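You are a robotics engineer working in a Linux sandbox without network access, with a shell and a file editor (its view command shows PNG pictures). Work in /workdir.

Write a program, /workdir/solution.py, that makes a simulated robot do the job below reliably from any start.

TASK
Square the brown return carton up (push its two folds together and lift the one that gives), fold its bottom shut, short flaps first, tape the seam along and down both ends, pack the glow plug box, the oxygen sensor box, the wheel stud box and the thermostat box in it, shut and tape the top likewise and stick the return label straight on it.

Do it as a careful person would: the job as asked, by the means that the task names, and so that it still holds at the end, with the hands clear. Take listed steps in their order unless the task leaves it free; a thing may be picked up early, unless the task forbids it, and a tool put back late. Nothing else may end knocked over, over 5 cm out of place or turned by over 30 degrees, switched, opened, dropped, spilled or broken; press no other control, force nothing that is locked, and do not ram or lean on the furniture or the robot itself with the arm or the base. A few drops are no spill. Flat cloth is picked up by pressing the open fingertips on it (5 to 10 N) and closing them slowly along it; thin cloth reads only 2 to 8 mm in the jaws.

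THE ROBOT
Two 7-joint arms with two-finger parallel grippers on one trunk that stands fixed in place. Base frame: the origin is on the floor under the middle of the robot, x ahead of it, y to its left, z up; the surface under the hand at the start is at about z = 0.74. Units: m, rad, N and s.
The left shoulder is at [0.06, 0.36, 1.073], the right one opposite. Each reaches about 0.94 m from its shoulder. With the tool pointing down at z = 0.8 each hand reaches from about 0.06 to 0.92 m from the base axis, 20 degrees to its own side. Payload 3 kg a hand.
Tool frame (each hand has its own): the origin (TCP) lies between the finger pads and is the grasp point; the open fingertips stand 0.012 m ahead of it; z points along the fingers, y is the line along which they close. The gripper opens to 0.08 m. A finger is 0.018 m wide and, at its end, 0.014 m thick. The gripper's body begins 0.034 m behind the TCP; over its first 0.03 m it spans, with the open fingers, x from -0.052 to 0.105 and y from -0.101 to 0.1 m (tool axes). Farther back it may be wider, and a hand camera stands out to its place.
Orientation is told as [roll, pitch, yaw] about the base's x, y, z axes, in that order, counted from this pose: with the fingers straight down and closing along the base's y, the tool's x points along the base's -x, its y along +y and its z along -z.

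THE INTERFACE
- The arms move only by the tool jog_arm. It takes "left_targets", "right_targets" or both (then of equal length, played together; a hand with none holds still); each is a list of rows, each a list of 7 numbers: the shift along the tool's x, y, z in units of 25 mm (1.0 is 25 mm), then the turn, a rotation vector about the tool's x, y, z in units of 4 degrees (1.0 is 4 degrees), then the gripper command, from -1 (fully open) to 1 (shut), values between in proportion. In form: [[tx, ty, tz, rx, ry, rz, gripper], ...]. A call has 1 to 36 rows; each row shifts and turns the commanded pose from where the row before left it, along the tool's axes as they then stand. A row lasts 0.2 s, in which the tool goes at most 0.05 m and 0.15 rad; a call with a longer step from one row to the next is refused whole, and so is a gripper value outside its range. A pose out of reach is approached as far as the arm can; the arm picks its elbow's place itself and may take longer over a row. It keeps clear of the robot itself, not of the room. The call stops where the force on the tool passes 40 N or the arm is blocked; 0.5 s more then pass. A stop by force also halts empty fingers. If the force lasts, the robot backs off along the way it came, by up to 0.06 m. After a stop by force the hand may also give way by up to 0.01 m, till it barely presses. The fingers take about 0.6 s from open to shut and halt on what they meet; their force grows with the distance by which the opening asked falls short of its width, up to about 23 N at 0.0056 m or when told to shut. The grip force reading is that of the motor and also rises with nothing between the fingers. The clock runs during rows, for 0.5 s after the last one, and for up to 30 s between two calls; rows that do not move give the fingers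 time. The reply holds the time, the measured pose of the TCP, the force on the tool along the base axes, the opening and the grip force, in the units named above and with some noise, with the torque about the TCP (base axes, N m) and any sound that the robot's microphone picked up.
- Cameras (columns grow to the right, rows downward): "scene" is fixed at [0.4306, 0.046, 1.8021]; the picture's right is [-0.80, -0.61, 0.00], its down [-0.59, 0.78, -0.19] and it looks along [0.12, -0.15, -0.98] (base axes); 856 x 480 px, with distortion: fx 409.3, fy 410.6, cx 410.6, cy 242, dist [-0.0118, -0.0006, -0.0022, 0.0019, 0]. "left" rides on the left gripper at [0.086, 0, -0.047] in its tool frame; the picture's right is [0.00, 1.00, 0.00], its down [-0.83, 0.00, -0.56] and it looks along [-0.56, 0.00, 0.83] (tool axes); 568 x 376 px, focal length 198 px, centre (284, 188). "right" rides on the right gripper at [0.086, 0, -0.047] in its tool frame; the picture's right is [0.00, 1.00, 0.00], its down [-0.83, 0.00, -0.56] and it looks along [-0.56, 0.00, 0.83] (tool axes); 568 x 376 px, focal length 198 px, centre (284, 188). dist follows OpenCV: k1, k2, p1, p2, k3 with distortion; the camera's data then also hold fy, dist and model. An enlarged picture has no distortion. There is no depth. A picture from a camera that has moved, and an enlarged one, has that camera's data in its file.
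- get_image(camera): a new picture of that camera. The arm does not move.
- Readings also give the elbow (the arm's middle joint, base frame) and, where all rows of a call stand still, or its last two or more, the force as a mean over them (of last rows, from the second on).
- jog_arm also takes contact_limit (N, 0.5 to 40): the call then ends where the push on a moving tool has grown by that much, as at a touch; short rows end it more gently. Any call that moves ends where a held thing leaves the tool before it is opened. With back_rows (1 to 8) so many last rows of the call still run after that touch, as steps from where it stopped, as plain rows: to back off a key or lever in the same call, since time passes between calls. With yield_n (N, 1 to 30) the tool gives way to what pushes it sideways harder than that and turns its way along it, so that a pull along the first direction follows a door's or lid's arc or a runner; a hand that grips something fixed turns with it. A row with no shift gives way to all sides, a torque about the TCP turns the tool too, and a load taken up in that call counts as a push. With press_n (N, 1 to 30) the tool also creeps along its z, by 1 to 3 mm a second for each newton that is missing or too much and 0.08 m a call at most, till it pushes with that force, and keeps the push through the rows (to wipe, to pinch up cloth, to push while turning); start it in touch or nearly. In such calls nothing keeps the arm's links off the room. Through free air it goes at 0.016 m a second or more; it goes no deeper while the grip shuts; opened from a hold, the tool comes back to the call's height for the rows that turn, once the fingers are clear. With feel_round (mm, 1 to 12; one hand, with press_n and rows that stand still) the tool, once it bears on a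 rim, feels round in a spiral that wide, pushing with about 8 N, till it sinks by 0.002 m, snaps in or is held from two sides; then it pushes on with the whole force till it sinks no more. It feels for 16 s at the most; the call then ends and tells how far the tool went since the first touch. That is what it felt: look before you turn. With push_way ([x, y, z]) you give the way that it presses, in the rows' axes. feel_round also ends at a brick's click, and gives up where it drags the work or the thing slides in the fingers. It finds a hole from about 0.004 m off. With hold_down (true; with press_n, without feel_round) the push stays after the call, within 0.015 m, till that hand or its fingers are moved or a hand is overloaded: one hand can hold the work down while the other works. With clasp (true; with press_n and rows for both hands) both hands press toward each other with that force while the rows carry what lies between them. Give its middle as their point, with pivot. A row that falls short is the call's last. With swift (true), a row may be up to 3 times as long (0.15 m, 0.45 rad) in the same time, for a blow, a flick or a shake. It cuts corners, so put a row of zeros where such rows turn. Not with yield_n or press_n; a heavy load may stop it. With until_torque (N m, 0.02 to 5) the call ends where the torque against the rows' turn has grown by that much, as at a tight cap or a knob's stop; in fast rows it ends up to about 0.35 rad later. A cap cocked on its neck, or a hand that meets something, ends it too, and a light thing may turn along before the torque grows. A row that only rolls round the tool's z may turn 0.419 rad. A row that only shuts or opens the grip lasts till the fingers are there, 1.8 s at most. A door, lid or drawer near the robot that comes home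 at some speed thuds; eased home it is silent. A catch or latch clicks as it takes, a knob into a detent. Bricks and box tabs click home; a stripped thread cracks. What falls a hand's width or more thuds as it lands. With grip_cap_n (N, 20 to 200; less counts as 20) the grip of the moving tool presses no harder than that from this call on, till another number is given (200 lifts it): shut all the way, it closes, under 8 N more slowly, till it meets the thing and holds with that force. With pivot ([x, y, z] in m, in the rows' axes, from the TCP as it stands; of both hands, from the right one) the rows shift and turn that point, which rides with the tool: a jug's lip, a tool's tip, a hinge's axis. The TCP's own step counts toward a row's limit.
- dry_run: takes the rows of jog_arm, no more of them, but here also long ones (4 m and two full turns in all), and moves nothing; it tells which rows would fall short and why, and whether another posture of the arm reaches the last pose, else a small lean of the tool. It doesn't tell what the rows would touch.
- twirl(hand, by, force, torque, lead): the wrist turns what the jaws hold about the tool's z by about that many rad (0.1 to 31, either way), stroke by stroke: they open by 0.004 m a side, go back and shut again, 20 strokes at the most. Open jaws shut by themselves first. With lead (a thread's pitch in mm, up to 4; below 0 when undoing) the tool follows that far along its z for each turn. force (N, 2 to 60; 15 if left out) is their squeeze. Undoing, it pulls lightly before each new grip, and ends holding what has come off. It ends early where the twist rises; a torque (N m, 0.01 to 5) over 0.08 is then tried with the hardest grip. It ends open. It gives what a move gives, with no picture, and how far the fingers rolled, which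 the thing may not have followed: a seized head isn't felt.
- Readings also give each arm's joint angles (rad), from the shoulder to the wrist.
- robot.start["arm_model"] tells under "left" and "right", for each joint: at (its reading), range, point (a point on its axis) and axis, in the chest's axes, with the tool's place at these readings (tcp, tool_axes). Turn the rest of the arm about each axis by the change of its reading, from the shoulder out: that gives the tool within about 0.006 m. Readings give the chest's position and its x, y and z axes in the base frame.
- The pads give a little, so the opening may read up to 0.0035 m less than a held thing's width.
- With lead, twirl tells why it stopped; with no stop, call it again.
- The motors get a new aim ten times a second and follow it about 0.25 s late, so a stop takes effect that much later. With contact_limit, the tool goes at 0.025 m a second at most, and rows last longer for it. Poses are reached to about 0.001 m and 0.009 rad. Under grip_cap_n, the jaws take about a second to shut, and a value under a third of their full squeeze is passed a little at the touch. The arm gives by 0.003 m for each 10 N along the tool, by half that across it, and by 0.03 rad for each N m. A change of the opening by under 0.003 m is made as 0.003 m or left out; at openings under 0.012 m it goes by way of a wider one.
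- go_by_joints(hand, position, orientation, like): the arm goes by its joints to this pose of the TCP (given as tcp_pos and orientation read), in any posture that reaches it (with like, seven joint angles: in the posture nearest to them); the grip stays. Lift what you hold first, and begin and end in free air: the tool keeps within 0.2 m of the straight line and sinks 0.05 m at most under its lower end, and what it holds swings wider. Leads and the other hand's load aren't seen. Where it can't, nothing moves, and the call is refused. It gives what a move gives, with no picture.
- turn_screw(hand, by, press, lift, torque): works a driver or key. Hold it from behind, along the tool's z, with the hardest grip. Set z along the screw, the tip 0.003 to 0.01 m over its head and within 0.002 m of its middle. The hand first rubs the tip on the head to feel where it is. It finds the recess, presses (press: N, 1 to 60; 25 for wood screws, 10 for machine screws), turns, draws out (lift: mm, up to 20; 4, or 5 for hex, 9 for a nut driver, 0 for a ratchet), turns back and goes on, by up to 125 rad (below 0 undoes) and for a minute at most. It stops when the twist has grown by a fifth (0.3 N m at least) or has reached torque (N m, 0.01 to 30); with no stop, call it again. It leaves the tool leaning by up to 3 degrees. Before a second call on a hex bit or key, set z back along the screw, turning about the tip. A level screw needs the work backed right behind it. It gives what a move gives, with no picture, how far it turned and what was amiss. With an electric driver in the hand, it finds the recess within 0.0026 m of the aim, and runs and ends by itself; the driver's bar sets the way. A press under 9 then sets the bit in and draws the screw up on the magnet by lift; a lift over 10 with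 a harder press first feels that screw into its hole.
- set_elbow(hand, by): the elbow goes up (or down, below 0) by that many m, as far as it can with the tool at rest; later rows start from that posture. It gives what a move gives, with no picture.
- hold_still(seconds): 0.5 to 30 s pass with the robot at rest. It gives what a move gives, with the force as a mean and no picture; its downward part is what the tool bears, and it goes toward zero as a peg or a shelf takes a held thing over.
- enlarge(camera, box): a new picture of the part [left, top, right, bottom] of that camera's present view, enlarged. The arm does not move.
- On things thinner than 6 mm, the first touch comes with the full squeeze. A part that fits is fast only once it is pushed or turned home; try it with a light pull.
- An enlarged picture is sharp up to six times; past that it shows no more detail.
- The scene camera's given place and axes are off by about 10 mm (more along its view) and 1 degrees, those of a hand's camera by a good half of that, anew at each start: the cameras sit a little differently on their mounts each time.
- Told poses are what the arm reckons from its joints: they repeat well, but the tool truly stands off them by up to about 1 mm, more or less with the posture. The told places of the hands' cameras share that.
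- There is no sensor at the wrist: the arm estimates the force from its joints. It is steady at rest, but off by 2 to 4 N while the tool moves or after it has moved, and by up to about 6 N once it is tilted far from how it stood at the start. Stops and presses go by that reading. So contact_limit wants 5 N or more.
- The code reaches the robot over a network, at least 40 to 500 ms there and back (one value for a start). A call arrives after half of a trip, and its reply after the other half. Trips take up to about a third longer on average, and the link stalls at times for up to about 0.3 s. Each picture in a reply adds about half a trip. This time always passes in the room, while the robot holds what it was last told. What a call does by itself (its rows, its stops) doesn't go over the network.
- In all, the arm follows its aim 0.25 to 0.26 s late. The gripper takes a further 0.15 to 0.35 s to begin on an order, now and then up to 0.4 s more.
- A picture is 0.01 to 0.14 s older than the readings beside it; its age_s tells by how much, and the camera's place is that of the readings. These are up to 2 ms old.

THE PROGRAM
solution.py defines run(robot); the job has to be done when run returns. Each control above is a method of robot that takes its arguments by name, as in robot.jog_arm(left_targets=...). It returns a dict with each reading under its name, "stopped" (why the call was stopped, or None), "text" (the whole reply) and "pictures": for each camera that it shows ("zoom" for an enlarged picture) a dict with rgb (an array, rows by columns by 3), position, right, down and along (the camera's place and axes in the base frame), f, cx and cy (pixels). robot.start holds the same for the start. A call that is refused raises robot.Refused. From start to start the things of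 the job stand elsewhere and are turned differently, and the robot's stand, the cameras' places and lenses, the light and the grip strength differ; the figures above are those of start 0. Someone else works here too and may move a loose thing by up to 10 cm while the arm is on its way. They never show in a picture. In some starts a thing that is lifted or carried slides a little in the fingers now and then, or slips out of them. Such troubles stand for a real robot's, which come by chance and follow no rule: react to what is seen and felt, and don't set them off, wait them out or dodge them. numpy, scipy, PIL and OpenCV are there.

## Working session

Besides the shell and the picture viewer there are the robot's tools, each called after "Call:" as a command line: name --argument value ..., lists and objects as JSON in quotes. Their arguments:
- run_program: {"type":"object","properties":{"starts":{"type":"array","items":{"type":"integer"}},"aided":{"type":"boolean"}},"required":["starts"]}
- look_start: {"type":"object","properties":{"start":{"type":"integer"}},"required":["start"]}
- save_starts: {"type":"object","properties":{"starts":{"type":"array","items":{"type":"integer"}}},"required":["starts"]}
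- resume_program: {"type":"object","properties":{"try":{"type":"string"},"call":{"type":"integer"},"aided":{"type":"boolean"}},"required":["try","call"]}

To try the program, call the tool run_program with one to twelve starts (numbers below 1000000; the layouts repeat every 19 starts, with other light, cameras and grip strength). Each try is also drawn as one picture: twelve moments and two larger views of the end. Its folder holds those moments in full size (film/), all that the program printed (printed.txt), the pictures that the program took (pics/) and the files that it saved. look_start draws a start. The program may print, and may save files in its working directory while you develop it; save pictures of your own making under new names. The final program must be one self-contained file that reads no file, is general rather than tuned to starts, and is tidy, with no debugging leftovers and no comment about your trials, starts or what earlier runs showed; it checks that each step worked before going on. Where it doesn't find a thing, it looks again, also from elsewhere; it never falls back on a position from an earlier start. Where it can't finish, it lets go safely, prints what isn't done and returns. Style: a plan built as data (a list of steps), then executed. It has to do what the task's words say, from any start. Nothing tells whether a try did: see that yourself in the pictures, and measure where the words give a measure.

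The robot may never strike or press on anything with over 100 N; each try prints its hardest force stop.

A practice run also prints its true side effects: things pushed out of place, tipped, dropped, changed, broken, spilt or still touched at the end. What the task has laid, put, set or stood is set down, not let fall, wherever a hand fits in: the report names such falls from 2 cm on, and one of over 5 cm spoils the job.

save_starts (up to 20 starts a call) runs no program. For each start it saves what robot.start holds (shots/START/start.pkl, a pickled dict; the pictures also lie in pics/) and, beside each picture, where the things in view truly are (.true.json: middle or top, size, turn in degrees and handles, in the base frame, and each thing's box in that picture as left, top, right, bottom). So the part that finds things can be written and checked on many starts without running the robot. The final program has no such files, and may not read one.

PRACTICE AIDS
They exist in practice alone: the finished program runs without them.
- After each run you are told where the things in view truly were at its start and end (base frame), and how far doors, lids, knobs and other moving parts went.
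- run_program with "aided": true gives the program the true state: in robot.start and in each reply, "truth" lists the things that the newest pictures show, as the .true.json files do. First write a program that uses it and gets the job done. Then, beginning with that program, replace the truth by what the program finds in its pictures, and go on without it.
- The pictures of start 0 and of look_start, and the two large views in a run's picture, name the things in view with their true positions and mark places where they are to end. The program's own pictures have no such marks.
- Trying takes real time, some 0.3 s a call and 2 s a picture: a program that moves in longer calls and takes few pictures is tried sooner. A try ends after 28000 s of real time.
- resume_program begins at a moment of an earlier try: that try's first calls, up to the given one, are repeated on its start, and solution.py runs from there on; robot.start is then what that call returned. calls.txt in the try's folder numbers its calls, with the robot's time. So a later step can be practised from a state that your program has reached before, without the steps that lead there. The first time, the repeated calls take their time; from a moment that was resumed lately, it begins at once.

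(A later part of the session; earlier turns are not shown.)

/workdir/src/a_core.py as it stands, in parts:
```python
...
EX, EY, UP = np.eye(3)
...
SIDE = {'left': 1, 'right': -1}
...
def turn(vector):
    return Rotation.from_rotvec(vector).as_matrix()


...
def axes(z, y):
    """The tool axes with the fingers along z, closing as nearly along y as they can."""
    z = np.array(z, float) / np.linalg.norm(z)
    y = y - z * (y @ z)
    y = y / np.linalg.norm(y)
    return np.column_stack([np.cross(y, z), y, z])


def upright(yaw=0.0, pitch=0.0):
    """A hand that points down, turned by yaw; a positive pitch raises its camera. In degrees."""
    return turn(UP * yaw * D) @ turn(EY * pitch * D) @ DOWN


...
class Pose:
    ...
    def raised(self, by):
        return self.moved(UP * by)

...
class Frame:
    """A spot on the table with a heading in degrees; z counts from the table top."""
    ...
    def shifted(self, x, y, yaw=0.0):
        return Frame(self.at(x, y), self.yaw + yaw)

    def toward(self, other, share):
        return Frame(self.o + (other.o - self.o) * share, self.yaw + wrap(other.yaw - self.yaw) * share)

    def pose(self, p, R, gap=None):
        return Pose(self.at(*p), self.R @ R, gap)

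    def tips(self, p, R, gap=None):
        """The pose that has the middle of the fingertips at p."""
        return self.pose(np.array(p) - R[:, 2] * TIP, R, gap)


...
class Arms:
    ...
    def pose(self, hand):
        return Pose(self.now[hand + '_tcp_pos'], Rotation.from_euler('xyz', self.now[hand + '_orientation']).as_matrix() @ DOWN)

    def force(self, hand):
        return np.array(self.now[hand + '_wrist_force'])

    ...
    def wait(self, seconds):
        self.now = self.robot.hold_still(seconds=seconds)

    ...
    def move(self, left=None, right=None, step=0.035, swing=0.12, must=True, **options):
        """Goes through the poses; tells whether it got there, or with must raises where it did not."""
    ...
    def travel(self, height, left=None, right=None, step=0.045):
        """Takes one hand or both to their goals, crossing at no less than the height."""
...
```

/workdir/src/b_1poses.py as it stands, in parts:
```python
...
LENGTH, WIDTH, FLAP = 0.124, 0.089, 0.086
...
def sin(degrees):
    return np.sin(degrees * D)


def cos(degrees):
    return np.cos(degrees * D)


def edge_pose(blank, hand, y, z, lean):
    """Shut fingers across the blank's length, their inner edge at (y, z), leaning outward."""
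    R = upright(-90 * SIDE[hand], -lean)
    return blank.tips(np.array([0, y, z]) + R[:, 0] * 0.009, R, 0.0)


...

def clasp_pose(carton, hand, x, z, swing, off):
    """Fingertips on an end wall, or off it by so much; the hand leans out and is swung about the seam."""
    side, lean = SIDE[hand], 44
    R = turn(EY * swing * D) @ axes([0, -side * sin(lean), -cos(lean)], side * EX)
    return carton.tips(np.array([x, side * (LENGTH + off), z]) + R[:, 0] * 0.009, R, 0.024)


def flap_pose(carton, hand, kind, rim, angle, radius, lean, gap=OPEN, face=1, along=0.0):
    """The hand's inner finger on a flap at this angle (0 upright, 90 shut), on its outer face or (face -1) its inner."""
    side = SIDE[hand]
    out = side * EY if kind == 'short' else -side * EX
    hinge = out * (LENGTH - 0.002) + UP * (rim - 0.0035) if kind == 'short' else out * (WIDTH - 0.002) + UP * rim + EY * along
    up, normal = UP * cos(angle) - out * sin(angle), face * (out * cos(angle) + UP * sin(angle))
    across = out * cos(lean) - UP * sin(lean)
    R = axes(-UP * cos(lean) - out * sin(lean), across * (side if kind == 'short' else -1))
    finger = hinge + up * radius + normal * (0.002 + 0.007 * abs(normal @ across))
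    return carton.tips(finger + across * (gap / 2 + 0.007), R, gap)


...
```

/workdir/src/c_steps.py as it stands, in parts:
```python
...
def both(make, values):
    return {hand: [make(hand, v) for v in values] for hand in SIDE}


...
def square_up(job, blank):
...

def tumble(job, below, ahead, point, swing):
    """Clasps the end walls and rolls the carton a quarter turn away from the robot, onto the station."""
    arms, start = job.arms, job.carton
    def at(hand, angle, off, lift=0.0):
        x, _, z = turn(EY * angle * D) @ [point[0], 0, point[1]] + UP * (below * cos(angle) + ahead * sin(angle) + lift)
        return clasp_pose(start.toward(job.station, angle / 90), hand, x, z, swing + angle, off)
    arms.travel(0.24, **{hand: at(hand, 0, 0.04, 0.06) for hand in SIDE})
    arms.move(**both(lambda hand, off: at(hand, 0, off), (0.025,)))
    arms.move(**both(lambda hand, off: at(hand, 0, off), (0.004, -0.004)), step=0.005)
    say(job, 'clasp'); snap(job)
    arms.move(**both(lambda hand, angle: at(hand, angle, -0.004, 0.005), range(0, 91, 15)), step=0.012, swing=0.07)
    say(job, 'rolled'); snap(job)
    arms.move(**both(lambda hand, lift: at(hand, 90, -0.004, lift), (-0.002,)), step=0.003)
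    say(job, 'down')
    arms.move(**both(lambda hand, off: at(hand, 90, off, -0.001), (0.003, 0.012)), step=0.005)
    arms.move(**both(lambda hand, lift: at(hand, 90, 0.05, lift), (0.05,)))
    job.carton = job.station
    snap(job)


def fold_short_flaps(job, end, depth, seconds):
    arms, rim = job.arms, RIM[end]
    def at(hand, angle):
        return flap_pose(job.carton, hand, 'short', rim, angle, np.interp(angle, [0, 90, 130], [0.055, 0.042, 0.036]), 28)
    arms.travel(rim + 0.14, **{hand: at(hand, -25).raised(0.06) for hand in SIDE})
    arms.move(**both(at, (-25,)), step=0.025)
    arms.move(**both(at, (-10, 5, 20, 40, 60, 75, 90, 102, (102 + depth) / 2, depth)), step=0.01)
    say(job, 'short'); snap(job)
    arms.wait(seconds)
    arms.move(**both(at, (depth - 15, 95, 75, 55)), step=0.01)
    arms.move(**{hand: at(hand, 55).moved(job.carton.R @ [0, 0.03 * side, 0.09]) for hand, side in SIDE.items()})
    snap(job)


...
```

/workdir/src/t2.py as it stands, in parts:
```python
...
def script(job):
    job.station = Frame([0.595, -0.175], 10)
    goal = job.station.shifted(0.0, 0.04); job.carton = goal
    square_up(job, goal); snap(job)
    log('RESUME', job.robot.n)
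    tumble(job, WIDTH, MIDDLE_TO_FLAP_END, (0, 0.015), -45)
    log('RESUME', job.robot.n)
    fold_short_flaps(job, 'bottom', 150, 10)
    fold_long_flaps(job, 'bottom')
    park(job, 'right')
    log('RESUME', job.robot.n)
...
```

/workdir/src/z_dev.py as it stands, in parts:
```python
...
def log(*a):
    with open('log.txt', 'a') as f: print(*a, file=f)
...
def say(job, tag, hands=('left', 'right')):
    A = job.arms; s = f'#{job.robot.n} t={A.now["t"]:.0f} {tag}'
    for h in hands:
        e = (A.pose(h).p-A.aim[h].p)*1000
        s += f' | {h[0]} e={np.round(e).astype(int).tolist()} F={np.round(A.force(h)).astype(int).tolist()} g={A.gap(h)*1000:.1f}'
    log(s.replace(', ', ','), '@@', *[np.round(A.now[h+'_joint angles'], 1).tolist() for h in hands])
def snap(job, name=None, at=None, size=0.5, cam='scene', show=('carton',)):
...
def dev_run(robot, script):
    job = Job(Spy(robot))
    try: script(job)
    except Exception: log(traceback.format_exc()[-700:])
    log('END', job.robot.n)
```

Call:
resume_program --try "036_start12" --call 33 --aided true

```text
start 12: the program ran to its end; ended at 119 s after 36 calls; force stops 1, the hardest at 46 N; side effects: pr carton back is still touched; picture: runs/037_start12/film.png
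truly, at the start (base frame, m): brown return carton middle [0.596, -0.26, 0.742], turned -98.0 degrees; glow plug box middle [0.579, 0.056, 0.754], turned -21.0 degrees; brown return carton inside top [0.552, -0.253, 0.828], turned -98.0 degrees; oxygen sensor box middle [0.533, 0.187, 0.762], turned 28.0 degrees; wheel stud box middle [0.679, -0.04, 0.76], turned 98.0 degrees; thermostat box middle [0.667, 0.234, 0.765], turned -20.0 degrees; return label middle [0.792, 0.004, 0.815], turned -116.0 degrees; brown return carton left wall middle [0.601, -0.225, 0.749], turned to 2.0 degrees (shut 90.0, open 0.0); brown return carton left bottom flap middle [0.512, -0.212, 0.749], turned to 0.0 degrees (shut 90.0, open 0.0); brown return carton front bottom flap middle [0.503, -0.246, 0.742], turned to 0.0 degrees (shut 90.0, open 0.0); brown return carton back wall middle [0.571, -0.428, 0.752], turned to 178.0 degrees (shut 90.0, open 0.0); brown return carton back bottom flap middle [0.479, -0.414, 0.752], turned to 0.0 degrees (shut 90.0, open 0.0); brown return carton left top flap middle [0.69, -0.238, 0.749], turned to 0.0 degrees (shut 90.0, open 0.0); brown return carton front top flap middle [0.689, -0.274, 0.742], turned to 0.0 degrees (shut 90.0, open 0.0); brown return carton back top flap middle [0.664, -0.442, 0.752], turned to 0.0 degrees (shut 90.0, open 0.0); label feeder middle [0.815, -0.007, 0.777], turned -116.0 degrees
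truly, at the end (base frame, m): brown return carton middle [0.582, -0.164, 0.742], turned -85.0 degrees; glow plug box middle [0.68, 0.139, 0.754], turned 0.0 degrees; brown return carton inside top [0.538, -0.168, 0.828], turned -85.0 degrees; oxygen sensor box middle [0.533, 0.187, 0.762], turned 28.0 degrees; wheel stud box middle [0.56, 0.299, 0.76], turned -90.0 degrees; thermostat box middle [0.667, 0.239, 0.765], turned -18.0 degrees; return label middle [0.792, 0.004, 0.815], turned -116.0 degrees; brown return carton left wall middle [0.572, -0.055, 0.828], turned to 81.4 degrees (shut 90.0, open 0.0); brown return carton right wall middle [0.595, -0.298, 0.827], turned to 81.4 degrees (shut 90.0, open 0.0); brown return carton right top flap middle [0.684, -0.289, 0.827], turned to 0.7 degrees (shut 90.0, open 0.0); brown return carton left top flap middle [0.662, -0.047, 0.828], turned to 0.0 degrees (shut 90.0, open 0.0); brown return carton left bottom flap middle [0.483, -0.063, 0.828], turned to 0.0 degrees (shut 90.0, open 0.0); brown return carton back wall middle [0.585, -0.189, 0.914], turned to 98.6 degrees (shut 90.0, open 0.0); brown return carton right bottom flap middle [0.505, -0.306, 0.827], turned to -0.0 degrees (shut 90.0, open 0.0); brown return carton back top flap middle [0.678, -0.18, 0.914], turned to 0.0 degrees (shut 90.0, open 0.0); brown return carton back bottom flap middle [0.491, -0.198, 0.914], turned to 0.0 degrees (shut 90.0, open 0.0)
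truly, parts that move: brown return carton left wall turns from 90 (shut) to 0 (open) degrees: 2 at the start, 2 to 133.8 on the way, 81.4 at the end; brown return carton left bottom flap turns from 90 (shut) to 0 (open) degrees: 0 at the start, 0 to 0 on the way, 0 at the end; brown return carton front bottom flap turns from 90 (shut) to 0 (open) degrees: 0 at the start, 0 to 0 on the way, 0 at the end; brown return carton back wall turns from 90 (shut) to 0 (open) degrees: 178 at the start, 46.2 to 178 on the way, 98.6 at the end; brown return carton back bottom flap turns from 90 (shut) to 0 (open) degrees: 0 at the start, 0 to 0 on the way, 0 at the end; brown return carton left top flap turns from 90 (shut) to 0 (open) degrees: 0 at the start, 0 to 0 on the way, 0 at the end; brown return carton front top flap turns from 90 (shut) to 0 (open) degrees: 0 at the start, 0 to 0.7 on the way, 0.7 at the end; brown return carton back top flap turns from 90 (shut) to 0 (open) degrees: 0 at the start, 0 to 0 on the way, 0 at the end
```

```bash
/workdir/dev/L
```

```text
#5 t=62 raised | l e=[-1,3,-1] F=[-1,7,0] g=0.0 | r e=[0,-3,1] F=[0,-6,0] g=0.0
#6   S  carton=[0,-17,6]/-80/2 lw=26
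#7 t=66 raised | l e=[0,1,1] F=[1,3,1] g=0.0 | r e=[0,-3,1] F=[1,-4,1] g=0.0
#8   S  carton=[1,-95,25]/-80/11 lw=81
#9 t=68 hook-0.03 | l e=[0,1,1] F=[1,3,1] g=0.0 | r e=[0,-3,1] F=[-1,-3,-1] g=0.0
#10 t=70 hook-0.008 | l e=[0,1,1] F=[1,3,0] g=0.0 | r e=[0,-3,1] F=[0,-5,-1] g=0.0
#11 t=71 hook-0.004 | l e=[0,1,1] F=[1,3,1] g=0.0 | r e=[0,-3,0] F=[1,-3,-1] g=0.0
#12 t=72 hook-0.001 | l e=[0,1,1] F=[1,4,1] g=0.0 | r e=[0,-2,0] F=[2,-4,-1] g=0.0
#13 t=72 hook0.002 | l e=[0,1,1] F=[1,3,0] g=0.0 | r e=[0,-2,2] F=[-1,-4,3] g=0.0
#14 t=73 hook0.005 | l e=[0,1,1] F=[2,3,0] g=0.0 | r e=[0,-2,5] F=[-3,-3,8] g=0.0
#16 t=79 over | l e=[0,-1,1] F=[0,-4,-1] g=0.0 | r e=[0,-1,1] F=[0,-2,2] g=0.0
#17   S  carton=[2,-106,2]/-80/0 lw=134
#21   S  carton=[2,14,2]/-80/0 lw=88
RESUME 21
#25 t=99 clasp | l e=[1,3,0] F=[-3,6,-1] g=24.1 | r e=[0,-5,1] F=[1,-3,-3] g=24.1
#26   S  carton=[4,5,4]/-77/1 lw=85
#27 t=105 rolled | l e=[1,1,0] F=[0,1,0] g=24.1 | r e=[0,-2,1] F=[2,-2,-1] g=24.1
#28   S  carton=[-10,92,20]/-84/9 lw=76
#29 t=106 down | l e=[0,1,0] F=[1,2,1] g=24.1 | r e=[0,-2,1] F=[0,-2,0] g=24.1
#32   S  carton=[-11,13,2]/-85/0 lw=84
RESUME 32
#36   !jog_arm stopped in row 18 (right hand): the force on the tool passed its limit at 46 N (the readings are from after the stop); the commanded pose is now the measured one
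job)
         ~~~~~~^^^^^
  File "solution.py", line 616, in script
    fold_short_flaps(job, 'bottom', 150, 10)
    ~~~~~~~~~~~~~~~~^^^^^^^^^^^^^^^^^^^^^^^^
  File "solution.py", line 443, in fold_short_flaps
    arms.move(**both(at, (-10, 5, 20, 40, 60, 75, 90, 102, (102 + depth) / 2, depth)), step=0.01)
    ~~~~~~~~~^^^^^^^^^^^^^^^^^^^^^^^^^^^^^^^^^^^^^^^^^^^^^^^^^^^^^^^^^^^^^^^^^^^^^^^^^^^^^^^^^^^^
  File "solution.py", line 185, in move
    raise Trouble('a move was cut short: ' + why)
<run_path>.Trouble: a move was cut short: stopped in row 18 (right hand): the force on the tool passed its limit at 46 N (the readings are from after the stop); the commanded pose is now the measured one

END 36
```

```bash
cd /workdir/runs/037_start12; ls film pics | head -40; cat ../../dev/mont.py
```

```text
film:
00_0s.png
01_13s.png
02_25s.png
03_46s.png
04_51s.png
05_62s.png
06_72s.png
07_79s.png
08_90s.png
09_105s.png
10_109s.png
11_119s.png

pics:
042_scene.json
042_scene.png
049_scene.json
049_scene.png
051_scene.json
051_scene.png
062_scene.json
062_scene.png
067_scene.json
067_scene.png
073_scene.json
073_scene.png
076_scene.json
076_scene.png
080_scene.json
080_scene.png
#!/usr/bin/env python3
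import sys, cv2, numpy as np
# mont.py out cols width files...
out, cols, w = sys.argv[1], int(sys.argv[2]), int(sys.argv[3])
ims = []
for f in sys.argv[4:]:
    im = cv2.imread(f)
    if im is None: print('missing', f); continue
    im = cv2.resize(im, (w, int(im.shape[0]*w/im.shape[1])), interpolation=cv2.INTER_AREA if im.shape[1] > w else cv2.INTER_CUBIC)
    cv2.putText(im, '/'.join(f.split('/')[-2:])[:-4], (4, 14), cv2.FONT_HERSHEY_SIMPLEX, 0.45, (0, 255, 255), 1, cv2.LINE_AA)
    ims.append(im)
rows = []
for i in range(0, len(ims), cols):
    r = ims[i:i+cols]; h = max(m.shape[0] for m in r)
    r = [np.pad(m, ((0, h-m.shape[0]), (0, 0), (0, 0))) for m in r] + [np.zeros((h, w, 3), np.uint8)]*(cols-len(r))
    rows.append(np.hstack(r))
cv2.imwrite(out, np.vstack(rows))
```

```bash
cd /workdir/runs/037_start12; python3 - <<'E'
import cv2,numpy as np
ims=[cv2.resize(cv2.imread(f'pics/{n}_scene.png')[40:330,250:620],None,fx=1.3,fy=1.3,interpolation=cv2.INTER_CUBIC) for n in ('067','073','076','080')]
cv2.imwrite('/workdir/view/a.png',np.vstack([np.hstack(ims[:2]),np.hstack(ims[2:])]))
E
```

```text
(no output)
```

View /workdir/view/a.png

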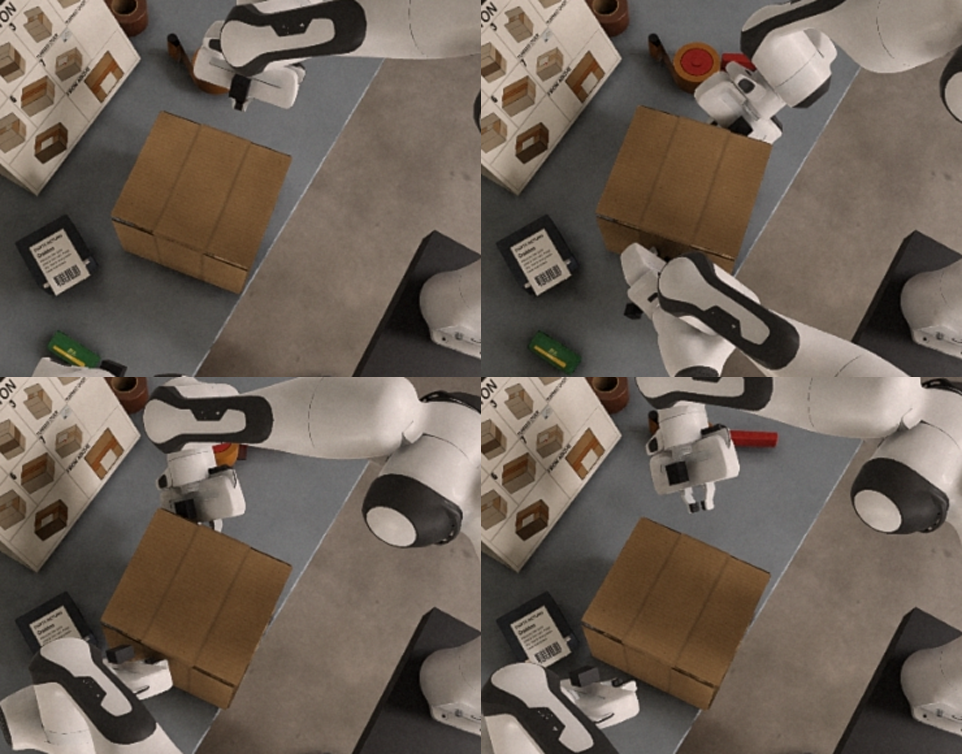

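```bash
cd /workdir/src; python3 - <<'E'
s=open('b_1poses.py').read()
s=s.replace("side, lean = SIDE[hand], 44","side, lean = SIDE[hand], 53")
open('b_1poses.py','w').write(s)
s=open('c_steps.py').read()
a=s.index("def tumble"); b=s.index("def fold_short")
t=s[a:b].replace("-0.004","-0.008")
open('c_steps.py','w').write(s[:a]+t+s[b:])
s=open('t2.py').read()
s=s.replace("job.carton = goal\n    square_up(job, goal); snap(job)","job.carton = goal.shifted(0,-0.12)")
open('t2.py','w').write(s)
E
./B t2.py
```

```text
(no output)
```

Call:
resume_program --try "037_start12" --call 21 --aided true

```text
start 12: the program ran to its end; ended at 105 s after 32 calls; force stops 0; side effects: none; picture: runs/038_start12/film.png
truly, at the start (base frame, m): brown return carton middle [0.596, -0.26, 0.742], turned -98.0 degrees; glow plug box middle [0.579, 0.056, 0.754], turned -21.0 degrees; brown return carton inside top [0.552, -0.253, 0.828], turned -98.0 degrees; oxygen sensor box middle [0.533, 0.187, 0.762], turned 28.0 degrees; wheel stud box middle [0.679, -0.04, 0.76], turned 98.0 degrees; thermostat box middle [0.667, 0.234, 0.765], turned -20.0 degrees; return label middle [0.792, 0.004, 0.815], turned -116.0 degrees; brown return carton left wall middle [0.601, -0.225, 0.749], turned to 2.0 degrees (shut 90.0, open 0.0); brown return carton left bottom flap middle [0.512, -0.212, 0.749], turned to 0.0 degrees (shut 90.0, open 0.0); brown return carton front bottom flap middle [0.503, -0.246, 0.742], turned to 0.0 degrees (shut 90.0, open 0.0); brown return carton back wall middle [0.571, -0.428, 0.752], turned to 178.0 degrees (shut 90.0, open 0.0); brown return carton back bottom flap middle [0.479, -0.414, 0.752], turned to 0.0 degrees (shut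 90.0, open 0.0); brown return carton left top flap middle [0.69, -0.238, 0.749], turned to 0.0 degrees (shut 90.0, open 0.0); brown return carton front top flap middle [0.689, -0.274, 0.742], turned to 0.0 degrees (shut 90.0, open 0.0); brown return carton back top flap middle [0.664, -0.442, 0.752], turned to 0.0 degrees (shut 90.0, open 0.0); label feeder middle [0.815, -0.007, 0.777], turned -116.0 degrees
truly, at the end (base frame, m): brown return carton middle [0.596, -0.26, 0.742], turned -98.0 degrees; glow plug box middle [0.579, 0.056, 0.754], turned -21.0 degrees; brown return carton inside top [0.552, -0.253, 0.828], turned -98.0 degrees; oxygen sensor box middle [0.533, 0.187, 0.762], turned 28.0 degrees; wheel stud box middle [0.56, 0.299, 0.76], turned -90.0 degrees; thermostat box middle [0.667, 0.234, 0.765], turned -20.0 degrees; return label middle [0.792, 0.004, 0.815], turned -116.0 degrees; brown return carton left bottom flap middle [0.512, -0.212, 0.749], turned to 0.0 degrees (shut 90.0, open 0.0); brown return carton front bottom flap middle [0.503, -0.246, 0.742], turned to 0.0 degrees (shut 90.0, open 0.0); brown return carton left top flap middle [0.69, -0.238, 0.749], turned to 0.0 degrees (shut 90.0, open 0.0); brown return carton left wall middle [0.601, -0.225, 0.749], turned to 2.0 degrees (shut 90.0, open 0.0); brown return carton front top flap middle [0.689, -0.274, 0.742], turned to 0.0 degrees (shut 90.0, open 0.0); label feeder middle [0.815, -0.007, 0.777], turned -116.0 degrees; brown return carton back bottom flap middle [0.479, -0.414, 0.752], turned to 0.0 degrees (shut 90.0, open 0.0); brown return carton back wall middle [0.571, -0.428, 0.752], turned to 178.0 degrees (shut 90.0, open 0.0); brown return carton back top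 flap middle [0.664, -0.442, 0.752], turned to 0.0 degrees (shut 90.0, open 0.0)
truly, parts that move: brown return carton left wall turns from 90 (shut) to 0 (open) degrees: 2 at the start, 2 to 2 on the way, 2 at the end; brown return carton left bottom flap turns from 90 (shut) to 0 (open) degrees: 0 at the start, 0 to 0 on the way, 0 at the end; brown return carton front bottom flap turns from 90 (shut) to 0 (open) degrees: 0 at the start, 0 to 0 on the way, 0 at the end; brown return carton back wall turns from 90 (shut) to 0 (open) degrees: 178 at the start, 178 to 178 on the way, 178 at the end; brown return carton back bottom flap turns from 90 (shut) to 0 (open) degrees: 0 at the start, 0 to 0 on the way, 0 at the end; brown return carton left top flap turns from 90 (shut) to 0 (open) degrees: 0 at the start, 0 to 0 on the way, 0 at the end; brown return carton front top flap turns from 90 (shut) to 0 (open) degrees: 0 at the start, 0 to 0 on the way, 0 at the end; brown return carton back top flap turns from 90 (shut) to 0 (open) degrees: 0 at the start, 0 to 0 on the way, 0 at the end
```

```bash
/workdir/dev/L -v
```

```text
RESUME 1
#5 t=45 clasp | l e=[0,-1,-1] F=[-1,-1,0] g=24.1 | r e=[0,1,-1] F=[-2,6,-2] g=24.1 @@ [1.5, 0.9, -0.8, 1.9, 2.8, 0.7, -3.2] [-0.2, 0.6, -0.1, 2.0, 1.4, 1.3, -3.5]
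#6   S  carton=[-14,-4,2]/-98/0
#7 t=51 rolled | l e=[0,-2,0] F=[1,0,0] g=24.1 | r e=[0,1,-1] F=[0,2,-2] g=24.1 @@ [0.9, 0.8, -0.6, 1.8, 1.6, 1.5, -1.5] [0.0, 0.9, -0.2, 1.4, 0.8, 1.9, -1.7]
#8   S  carton=[-14,-4,2]/-98/0
#9 t=52 down | l e=[0,-1,0] F=[-1,-2,1] g=24.1 | r e=[0,1,-1] F=[-1,2,-4] g=24.1 @@ [0.9, 0.8, -0.6, 1.8, 1.7, 1.5, -1.5] [0.0, 0.9, -0.2, 1.4, 0.8, 1.9, -1.7]
#12   S  carton=[-14,-84,2]/-98/0
RESUME 12
#16 t=64 short | l e=[1,-1,-1] F=[0,-1,0] g=79.6 | r e=[0,1,-2] F=[-1,-1,-1] g=79.9 @@ [1.3, 0.6, -0.7, 2.0, 1.3, 0.7, -0.1] [0.3, 0.4, -0.4, 2.1, 0.8, 1.0, -0.8]
#17   S  carton=[-14,-84,2]/-98/0
#21   S  carton=[-14,-84,2]/-98/0
#22   !dry_run left hand would fall short: row 4 (row 4: the arm would meet the other arm; short by 0.01 m and 0.087 rad; another posture of the arm reaches the last pose)
#28 t=93 long | l e=[0,0,-1] F=[-1,-2,0] g=79.6 | r e=[0,1,-1] F=[-1,-1,1] g=79.9 @@ [1.7, 0.8, -0.8, 1.7, 0.1, 0.6, -0.4] [-0.2, 1.1, 0.9, 1.1, -0.6, 1.8, -1.2]
#29   S  carton=[-14,-84,2]/-98/0
#32   !jog_arm left hand out of reach, approached as far as the arm can: row 1 (row 1: the arm would meet the other arm; short by 0.013 m and 0.0 rad)
 ~~~~~~^^^^^
  File "solution.py", line 616, in script
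    fold_long_flaps(job, 'bottom')
    ~~~~~~~~~~~~~~~^^^^^^^^^^^^^^^
  File "solution.py", line 461, in fold_long_flaps
    lifted(job, 0.07)
    ~~~~~~^^^^^^^^^^^
  File "solution.py", line 378, in lifted
    job.arms.move(**{hand: job.arms.aim[hand].raised(by) for hand in hands or SIDE})
    ~~~~~~~~~~~~~^^^^^^^^^^^^^^^^^^^^^^^^^^^^^^^^^^^^^^^^^^^^^^^^^^^^^^^^^^^^^^^^^^^
  File "solution.py", line 185, in move
    raise Trouble('a move was cut short: ' + why)
<run_path>.Trouble: a move was cut short: left hand out of reach, approached as far as the arm can: row 1 (row 1: the arm would meet the other arm; short by 0.013 m and 0.0 rad)

END 32
```

```bash
cd /workdir/runs/037_start12; sed -n '31,36p;52,58p' calls.txt; head -3 calls.txt; cd /workdir/src; sed -i "s/log('RESUME', job.robot.n)/log('RESUME', job.robot.n, 't=%.1f' % job.arms.now['t'])/" t2.py; cat > ../dev/R <<'E'
#!/bin/bash
# print the call number offset of the newest run
d=$(ls -d /workdir/runs/*/ | tail -1); n=$(grep -c . $d/calls.txt); e=$(grep END $d/log.txt | cut -d' ' -f2); echo "offset $((n-e)) ($(basename $d))"
E
chmod +x ../dev/R; echo '/workdir/dev/R' >> ../dev/L; ../dev/R
```

```text
31 50.1 s jog_arm
32 51.1 s jog_arm
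33 51.2 s get_image
34 52.4 s hold_still
35 52.5 s dry_run
36 54.4 s jog_arm
52 88.2 s jog_arm
53 90.0 s jog_arm
54 90.0 s get_image
55 90.2 s dry_run
56 95.2 s jog_arm
57 97.0 s jog_arm
58 99.0 s jog_arm
1 1.1 s hold_still
2 1.2 s dry_run
3 7.3 s jog_arm
offset 21 (038_start12)
```

Call:
resume_program --try "037_start12" --call 54 --aided true

```text
start 12: the program ran to its end; ended at 120 s after 16 calls; force stops 1, the hardest at 44 N; side effects: pr carton back is still touched; picture: runs/039_start12/film.png
truly, at the start (base frame, m): brown return carton middle [0.596, -0.26, 0.742], turned -98.0 degrees; glow plug box middle [0.579, 0.056, 0.754], turned -21.0 degrees; brown return carton inside top [0.552, -0.253, 0.828], turned -98.0 degrees; oxygen sensor box middle [0.533, 0.187, 0.762], turned 28.0 degrees; wheel stud box middle [0.679, -0.04, 0.76], turned 98.0 degrees; thermostat box middle [0.667, 0.234, 0.765], turned -20.0 degrees; return label middle [0.792, 0.004, 0.815], turned -116.0 degrees; brown return carton left wall middle [0.601, -0.225, 0.749], turned to 2.0 degrees (shut 90.0, open 0.0); brown return carton left bottom flap middle [0.512, -0.212, 0.749], turned to 0.0 degrees (shut 90.0, open 0.0); brown return carton front bottom flap middle [0.503, -0.246, 0.742], turned to 0.0 degrees (shut 90.0, open 0.0); brown return carton back wall middle [0.571, -0.428, 0.752], turned to 178.0 degrees (shut 90.0, open 0.0); brown return carton back bottom flap middle [0.479, -0.414, 0.752], turned to 0.0 degrees (shut 90.0, open 0.0); brown return carton left top flap middle [0.69, -0.238, 0.749], turned to 0.0 degrees (shut 90.0, open 0.0); brown return carton front top flap middle [0.689, -0.274, 0.742], turned to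 0.0 degrees (shut 90.0, open 0.0); brown return carton back top flap middle [0.664, -0.442, 0.752], turned to 0.0 degrees (shut 90.0, open 0.0); label feeder middle [0.815, -0.007, 0.777], turned -116.0 degrees
truly, at the end (base frame, m): brown return carton middle [0.576, -0.156, 0.742], turned -85.0 degrees; glow plug box middle [0.68, 0.139, 0.754], turned 0.0 degrees; brown return carton inside top [0.532, -0.16, 0.829], turned -85.0 degrees; oxygen sensor box middle [0.533, 0.187, 0.762], turned 28.0 degrees; wheel stud box middle [0.56, 0.299, 0.76], turned -90.0 degrees; thermostat box middle [0.667, 0.239, 0.765], turned -18.0 degrees; return label middle [0.792, 0.004, 0.815], turned -116.0 degrees; brown return carton left wall middle [0.567, -0.053, 0.827], turned to 77.5 degrees (shut 90.0, open 0.0); brown return carton right wall middle [0.589, -0.296, 0.826], turned to 77.5 degrees (shut 90.0, open 0.0); brown return carton right top flap middle [0.679, -0.287, 0.826], turned to 0.0 degrees (shut 90.0, open 0.0); brown return carton left top flap middle [0.656, -0.045, 0.827], turned to 0.0 degrees (shut 90.0, open 0.0); brown return carton left bottom flap middle [0.477, -0.061, 0.827], turned to 0.0 degrees (shut 90.0, open 0.0); brown return carton back wall middle [0.58, -0.192, 0.911], turned to 102.5 degrees (shut 90.0, open 0.0); brown return carton back top flap middle [0.673, -0.184, 0.911], turned to 0.0 degrees (shut 90.0, open 0.0); brown return carton right bottom flap middle [0.5, -0.304, 0.826], turned to -0.0 degrees (shut 90.0, open 0.0); brown return carton back bottom flap middle [0.486, -0.201, 0.911], turned to 0.0 degrees (shut 90.0, open 0.0)
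truly, parts that move: brown return carton left wall turns from 90 (shut) to 0 (open) degrees: 2 at the start, 2 to 133.8 on the way, 77.5 at the end; brown return carton left bottom flap turns from 90 (shut) to 0 (open) degrees: 0 at the start, 0 to 0 on the way, 0 at the end; brown return carton front bottom flap turns from 90 (shut) to 0 (open) degrees: 0 at the start, 0 to 0 on the way, 0 at the end; brown return carton back wall turns from 90 (shut) to 0 (open) degrees: 178 at the start, 46.2 to 178 on the way, 102.5 at the end; brown return carton back bottom flap turns from 90 (shut) to 0 (open) degrees: 0 at the start, 0 to 0 on the way, 0 at the end; brown return carton left top flap turns from 90 (shut) to 0 (open) degrees: 0 at the start, 0 to 0 on the way, 0 at the end; brown return carton front top flap turns from 90 (shut) to 0 (open) degrees: 0 at the start, 0 to 0.1 on the way, 0.1 at the end; brown return carton back top flap turns from 90 (shut) to 0 (open) degrees: 0 at the start, 0 to 0 on the way, 0 at the end
```

```bash
/workdir/dev/L
```

```text
RESUME 1
#5 t=101 clasp | l e=[0,1,-1] F=[-2,1,-1] g=24.1 | r e=[1,-1,0] F=[0,2,-3] g=24.1
#6   S  lw=67
#7 t=106 rolled | l e=[0,1,-1] F=[-1,-1,0] g=24.1 | r e=[0,-1,0] F=[0,-2,-4] g=24.1
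#8   S  lw=67
#9 t=108 down | l e=[0,1,0] F=[0,1,1] g=24.1 | r e=[1,0,0] F=[-1,0,-3] g=24.1
#12   S  lw=82
RESUME 12
#16   !jog_arm stopped in row 18 (right hand): the force on the tool passed its limit at 44 N (the readings are from after the stop); the commanded pose is now the measured one
job)
         ~~~~~~^^^^^
  File "solution.py", line 615, in script
    fold_short_flaps(job, 'bottom', 150, 10)
    ~~~~~~~~~~~~~~~~^^^^^^^^^^^^^^^^^^^^^^^^
  File "solution.py", line 443, in fold_short_flaps
    arms.move(**both(at, (-10, 5, 20, 40, 60, 75, 90, 102, (102 + depth) / 2, depth)), step=0.01)
    ~~~~~~~~~^^^^^^^^^^^^^^^^^^^^^^^^^^^^^^^^^^^^^^^^^^^^^^^^^^^^^^^^^^^^^^^^^^^^^^^^^^^^^^^^^^^^
  File "solution.py", line 185, in move
    raise Trouble('a move was cut short: ' + why)
<run_path>.Trouble: a move was cut short: stopped in row 18 (right hand): the force on the tool passed its limit at 44 N (the readings are from after the stop); the commanded pose is now the measured one

END 16
offset 54 (039_start12)
```

```bash
cd /workdir/runs/039_start12; cat > ../../dev/P <<'E'
#!/usr/bin/env python3
# crops of the newest run's program pictures: P cols scale x0 y0 x1 y1 idx... (idx into sorted scene pics, negative from the end)
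import cv2,numpy as np,glob,sys
d=sorted(glob.glob('/workdir/runs/*/'))[-1]
fs=sorted(glob.glob(d+'pics/*_scene.png'))
c=int(sys.argv[1]); s=float(sys.argv[2]); x0,y0,x1,y1=map(int,sys.argv[3:7])
ims=[cv2.resize(cv2.imread(fs[int(i)])[y0:y1,x0:x1],None,fx=s,fy=s,interpolation=cv2.INTER_CUBIC) for i in sys.argv[7:]]
while len(ims)%c: ims.append(np.zeros_like(ims[0]))
cv2.imwrite('/workdir/view/a.png',np.vstack([np.hstack(ims[i:i+c]) for i in range(0,len(ims),c)]))
E
chmod +x ../../dev/P; ../../dev/P 2 1.6 280 60 580 300 -3 -2
```

```text
(no output)
```

View /workdir/view/a.png

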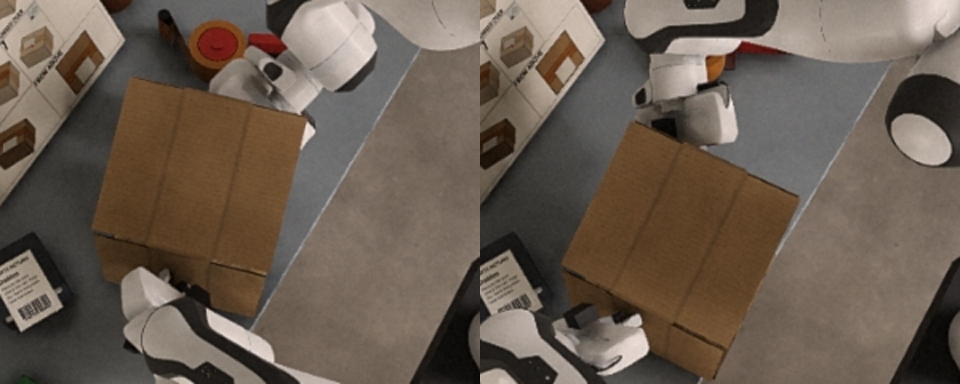

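```bash
cd /workdir/src; python3 - <<'E'
s=open('b_1poses.py').read()
a=s.index("def clasp_pose"); b=s.index("def flap_pose")
s=s[:a]+'''def clasp_pose(carton, hand, middle, roll, point, swing, skew, off):
    """Fingertips on an end wall, or off it by so much, of a carton that has rolled about its middle.

    The hand leans out and is swung about the carton's length; skew is the walls' own lean."""
    side, lean = SIDE[hand], 48
    rolled = turn(EY * roll * D)
    R = rolled @ turn(EX * skew * D) @ turn(EY * swing * D) @ axes([0, -side * sin(lean), -cos(lean)], side * EX)
    return carton.tips(UP * middle + rolled @ [point[0], side * (LENGTH + off) - point[1] * np.tan(skew * D), point[1]] + R[:, 0] * 0.009, R, 0.024)


'''+s[b:]
open('b_1poses.py','w').write(s)
s=open('c_steps.py').read()
s=s.replace("def tumble(job, below, ahead, point, swing):","def tumble(job, below, ahead, point, swing, skew=0):")
s=s.replace("""        x, _, z = turn(EY * angle * D) @ [point[0], 0, point[1]] + UP * (below * cos(angle) + ahead * sin(angle) + lift)
        return clasp_pose(start.toward(job.station, angle / 90), hand, x, z, swing + angle, off)
""","""        middle = below * cos(angle) + ahead * sin(angle) + lift
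        return clasp_pose(start.toward(job.station, angle / 90), hand, middle, angle, point, swing, skew, off)
""")
s=s.replace("""    arms.move(**both(lambda hand, off: at(hand, 0, off), (0.004, -0.008)), step=0.005)
""","""    for off in (0.002, -0.002, -0.005, -0.008):
        arms.move(**both(lambda hand, off: at(hand, 0, off), (off,)), step=0.005)
        say(job, 'clasp'); snap(job)
""").replace("    say(job, 'clasp'); snap(job)\n    arms.move(**both(lambda hand, angle","    arms.move(**both(lambda hand, angle")
open('c_steps.py','w').write(s)
s=open('t2.py').read()
s=s.replace("(0, 0.015), -45)","(0, 0.015), -45, 8)\n    if job.robot.truth['carton']['tilt'] < 45: return")
open('t2.py','w').write(s)
E
sed -n '/^def tumble/,/^def fold_short/p' c_steps.py; ./B t2.py
```

```text
def tumble(job, below, ahead, point, swing, skew=0):
    """Clasps the end walls and rolls the carton a quarter turn away from the robot, onto the station."""
    arms, start = job.arms, job.carton
    def at(hand, angle, off, lift=0.0):
        middle = below * cos(angle) + ahead * sin(angle) + lift
        return clasp_pose(start.toward(job.station, angle / 90), hand, middle, angle, point, swing, skew, off)
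    arms.travel(0.24, **{hand: at(hand, 0, 0.04, 0.06) for hand in SIDE})
    arms.move(**both(lambda hand, off: at(hand, 0, off), (0.025,)))
    for off in (0.002, -0.002, -0.005, -0.008):
        arms.move(**both(lambda hand, off: at(hand, 0, off), (off,)), step=0.005)
        say(job, 'clasp'); snap(job)
    arms.move(**both(lambda hand, angle: at(hand, angle, -0.008, 0.005), range(0, 91, 15)), step=0.012, swing=0.07)
    say(job, 'rolled'); snap(job)
    arms.move(**both(lambda hand, lift: at(hand, 90, -0.008, lift), (-0.002,)), step=0.003)
    say(job, 'down')
    arms.move(**both(lambda hand, off: at(hand, 90, off, -0.001), (0.003, 0.012)), step=0.005)
    arms.move(**both(lambda hand, lift: at(hand, 90, 0.05, lift), (0.05,)))
    job.carton = job.station
    snap(job)


def fold_short_flaps(job, end, depth, seconds):
```

Call:
resume_program --try "037_start12" --call 54 --aided true

```text
start 12: the program ran to its end; ended at 113 s after 18 calls; force stops 0; side effects: none; picture: runs/040_start12/film.png
truly, at the start (base frame, m): brown return carton middle [0.596, -0.26, 0.742], turned -98.0 degrees; glow plug box middle [0.579, 0.056, 0.754], turned -21.0 degrees; brown return carton inside top [0.552, -0.253, 0.828], turned -98.0 degrees; oxygen sensor box middle [0.533, 0.187, 0.762], turned 28.0 degrees; wheel stud box middle [0.679, -0.04, 0.76], turned 98.0 degrees; thermostat box middle [0.667, 0.234, 0.765], turned -20.0 degrees; return label middle [0.792, 0.004, 0.815], turned -116.0 degrees; brown return carton left wall middle [0.601, -0.225, 0.749], turned to 2.0 degrees (shut 90.0, open 0.0); brown return carton left bottom flap middle [0.512, -0.212, 0.749], turned to 0.0 degrees (shut 90.0, open 0.0); brown return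 carton front bottom flap middle [0.503, -0.246, 0.742], turned to 0.0 degrees (shut 90.0, open 0.0); brown return carton back wall middle [0.571, -0.428, 0.752], turned to 178.0 degrees (shut 90.0, open 0.0); brown return carton back bottom flap middle [0.479, -0.414, 0.752], turned to 0.0 degrees (shut 90.0, open 0.0); brown return carton left top flap middle [0.69, -0.238, 0.749], turned to 0.0 degrees (shut 90.0, open 0.0); brown return carton front top flap middle [0.689, -0.274, 0.742], turned to 0.0 degrees (shut 90.0, open 0.0); brown return carton back top flap middle [0.664, -0.442, 0.752], turned to 0.0 degrees (shut 90.0, open 0.0); label feeder middle [0.815, -0.007, 0.777], turned -116.0 degrees
truly, at the end (base frame, m): glow plug box middle [0.68, 0.139, 0.754], turned 0.0 degrees; oxygen sensor box middle [0.533, 0.187, 0.762], turned 28.0 degrees; wheel stud box middle [0.56, 0.299, 0.76], turned -90.0 degrees; thermostat box middle [0.667, 0.239, 0.765], turned -18.0 degrees; return label middle [0.792, 0.004, 0.815], turned -116.0 degrees; brown return carton left wall middle [0.565, -0.023, 0.815], turned to 55.9 degrees (shut 90.0, open 0.0); brown return carton left top flap middle [0.654, -0.007, 0.815], turned to 0.0 degrees (shut 90.0, open 0.0); brown return carton right wall middle [0.609, -0.262, 0.813], turned to 55.9 degrees (shut 90.0, open 0.0); brown return carton left bottom flap middle [0.477, -0.039, 0.815], turned to 0.0 degrees (shut 90.0, open 0.0); brown return carton right top flap middle [0.697, -0.246, 0.813], turned to 0.5 degrees (shut 90.0, open 0.0); brown return carton back wall middle [0.596, -0.189, 0.886], turned to 124.1 degrees (shut 90.0, open 0.0); brown return carton right bottom flap middle [0.521, -0.278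, 0.813], turned to -0.0 degrees (shut 90.0, open 0.0); brown return carton back top flap middle [0.688, -0.173, 0.886], turned to 0.0 degrees (shut 90.0, open 0.0); brown return carton back bottom flap middle [0.503, -0.206, 0.886], turned to 0.0 degrees (shut 90.0, open 0.0); brown return carton front top flap middle [0.671, -0.079, 0.742], turned to 0.2 degrees (shut 90.0, open 0.0); brown return carton front bottom flap middle [0.486, -0.113, 0.742], turned to -0.0 degrees (shut 90.0, open 0.0)
truly, parts that move: brown return carton left wall turns from 90 (shut) to 0 (open) degrees: 2 at the start, 2 to 88.2 on the way, 55.9 at the end; brown return carton left bottom flap turns from 90 (shut) to 0 (open) degrees: 0 at the start, 0 to 0 on the way, 0 at the end; brown return carton front bottom flap turns from 90 (shut) to 0 (open) degrees: 0 at the start, 0 to 0 on the way, -0 at the end; brown return carton back wall turns from 90 (shut) to 0 (open) degrees: 178 at the start, 91.8 to 178 on the way, 124.1 at the end; brown return carton back bottom flap turns from 90 (shut) to 0 (open) degrees: 0 at the start, 0 to 0 on the way, 0 at the end; brown return carton left top flap turns from 90 (shut) to 0 (open) degrees: 0 at the start, 0 to 0 on the way, 0 at the end; brown return carton front top flap turns from 90 (shut) to 0 (open) degrees: 0 at the start, 0 to 0.3 on the way, 0.2 at the end; brown return carton back top flap turns from 90 (shut) to 0 (open) degrees: 0 at the start, 0 to 0 on the way, 0 at the end
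```

```bash
/workdir/dev/L
```

```text
RESUME 1 t=91.2
#5 t=100 clasp | l e=[0,0,-1] F=[0,0,-1] g=24.1 | r e=[0,0,0] F=[-1,4,-4] g=24.1
#6   S  lw=82
#7 t=101 clasp | l e=[0,2,-1] F=[-2,4,-1] g=24.1 | r e=[0,-2,0] F=[0,1,-6] g=24.1
#8   S  lw=81
#9 t=102 clasp | l e=[0,1,-1] F=[-1,2,0] g=24.1 | r e=[0,-1,0] F=[1,2,-3] g=24.1
#10   S  lw=71
#11 t=103 clasp | l e=[0,1,-1] F=[-1,1,0] g=24.1 | r e=[0,0,0] F=[-1,1,-3] g=24.1
#12   S  lw=66
#13 t=109 rolled | l e=[0,1,2] F=[0,-1,4] g=23.5 | r e=[-1,0,0] F=[0,-1,-4] g=23.8
#14   S  lw=42
#15 t=110 down | l e=[0,1,1] F=[-1,1,4] g=23.5 | r e=[0,0,1] F=[0,-2,-3] g=24.1
#18   S  lw=56
Traceback (most recent call last):
  File "solution.py", line 592, in dev_run
    try: script(job)
         ~~~~~~^^^^^
  File "solution.py", line 618, in script
    if job.robot.truth['carton']['tilt'] < 45: return
       ~~~~~~~~~~~~~~~^^^^^^^^^^
KeyError: 'carton'

END 18
offset 54 (040_start12)
```

```bash
cd /workdir/runs/040_start12; ls pics | tail -14; ../../dev/P 3 1.15 280 60 580 300 -6 -5 -4 -3 -2 -1
```

```text
071_scene.json
071_scene.png
078_scene.json
078_scene.png
080_scene.json
080_scene.png
082_scene.json
082_scene.png
084_scene.json
084_scene.png
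087_scene.json
087_scene.png
091_scene.json
091_scene.png
```

View /workdir/view/a.png

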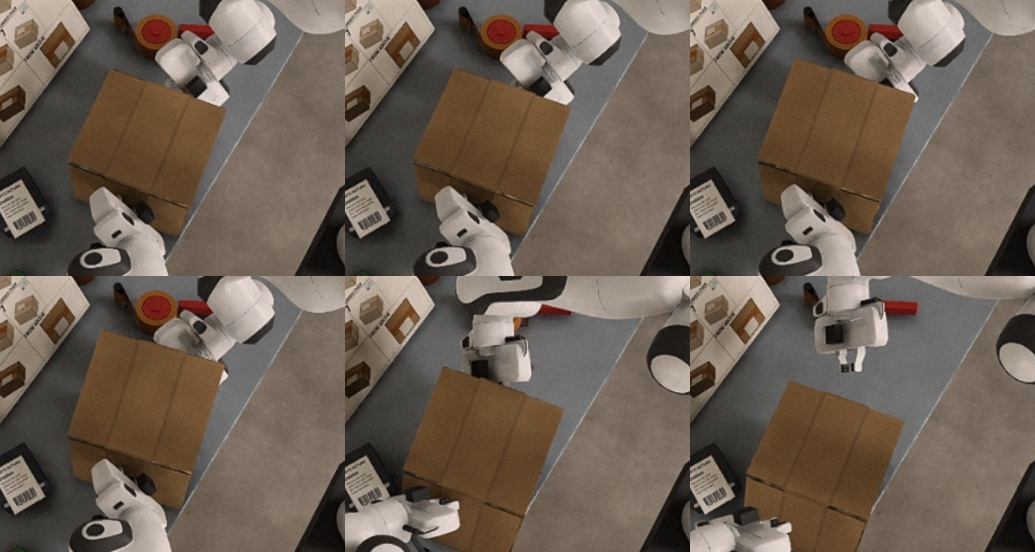

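```bash
cd /workdir/src; cat > t3.py <<'E'
def script(job):
    A = job.arms; job.station = Frame([0.595, -0.175], 10); B = job.station.shifted(0.0, 0.04); job.carton = B
    hold = edge_pose(B, 'left', 0.08, 0.0, 20)
    A.travel(0.1, left=hold.raised(0.03)); A.move(left=hold.raised(-0.002), step=0.006); say(job, 'hold')
    for kind, lean, gap in (('y', 0, 0.024), ('y', 8, 0.024), ('y', 20, 0.024), ('y', 32, 0.024), ('y', 42, 0.024), ('x', 15, 0.0)):
        def at(x, z):
            if kind == 'y':
                R = upright(90, -lean); return B.tips(np.array([x, -0.19, z]) + R[:, 0] * 0.009, R, gap)
            R = turn(EY*lean*D) @ upright(90, 0); return B.tips(np.array([x, -0.19, z+0.014*sin(lean)]), R, gap)
        A.travel(0.06, right=at(0, 0.03)); A.move(right=at(0, 0.001), step=0.006)
        out = []
        for x in (0.012, -0.012, 0.012):
            A.move(right=at(x, 0.001), step=0.006); f = B.R.T @ A.force('right'); e = B.R.T @ (A.pose('right').p - A.aim['right'].p)*1000
            A.wait(1.0); f2 = B.R.T @ A.force('right'); e2 = B.R.T @ (A.pose('right').p - A.aim['right'].p)*1000
            out.append(f'F={f[0]:.1f},{f[2]:.1f} e={e[0]:.1f},{e[2]:.1f} later {f2[0]:.1f} {e2[0]:.1f}')
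        log(kind, lean, gap, ' | '.join(out)); A.move(right=at(0, 0.03))
    snap(job)
def run(robot): dev_run(robot, script)
E
./B t3.py
```

```text
(no output)
```

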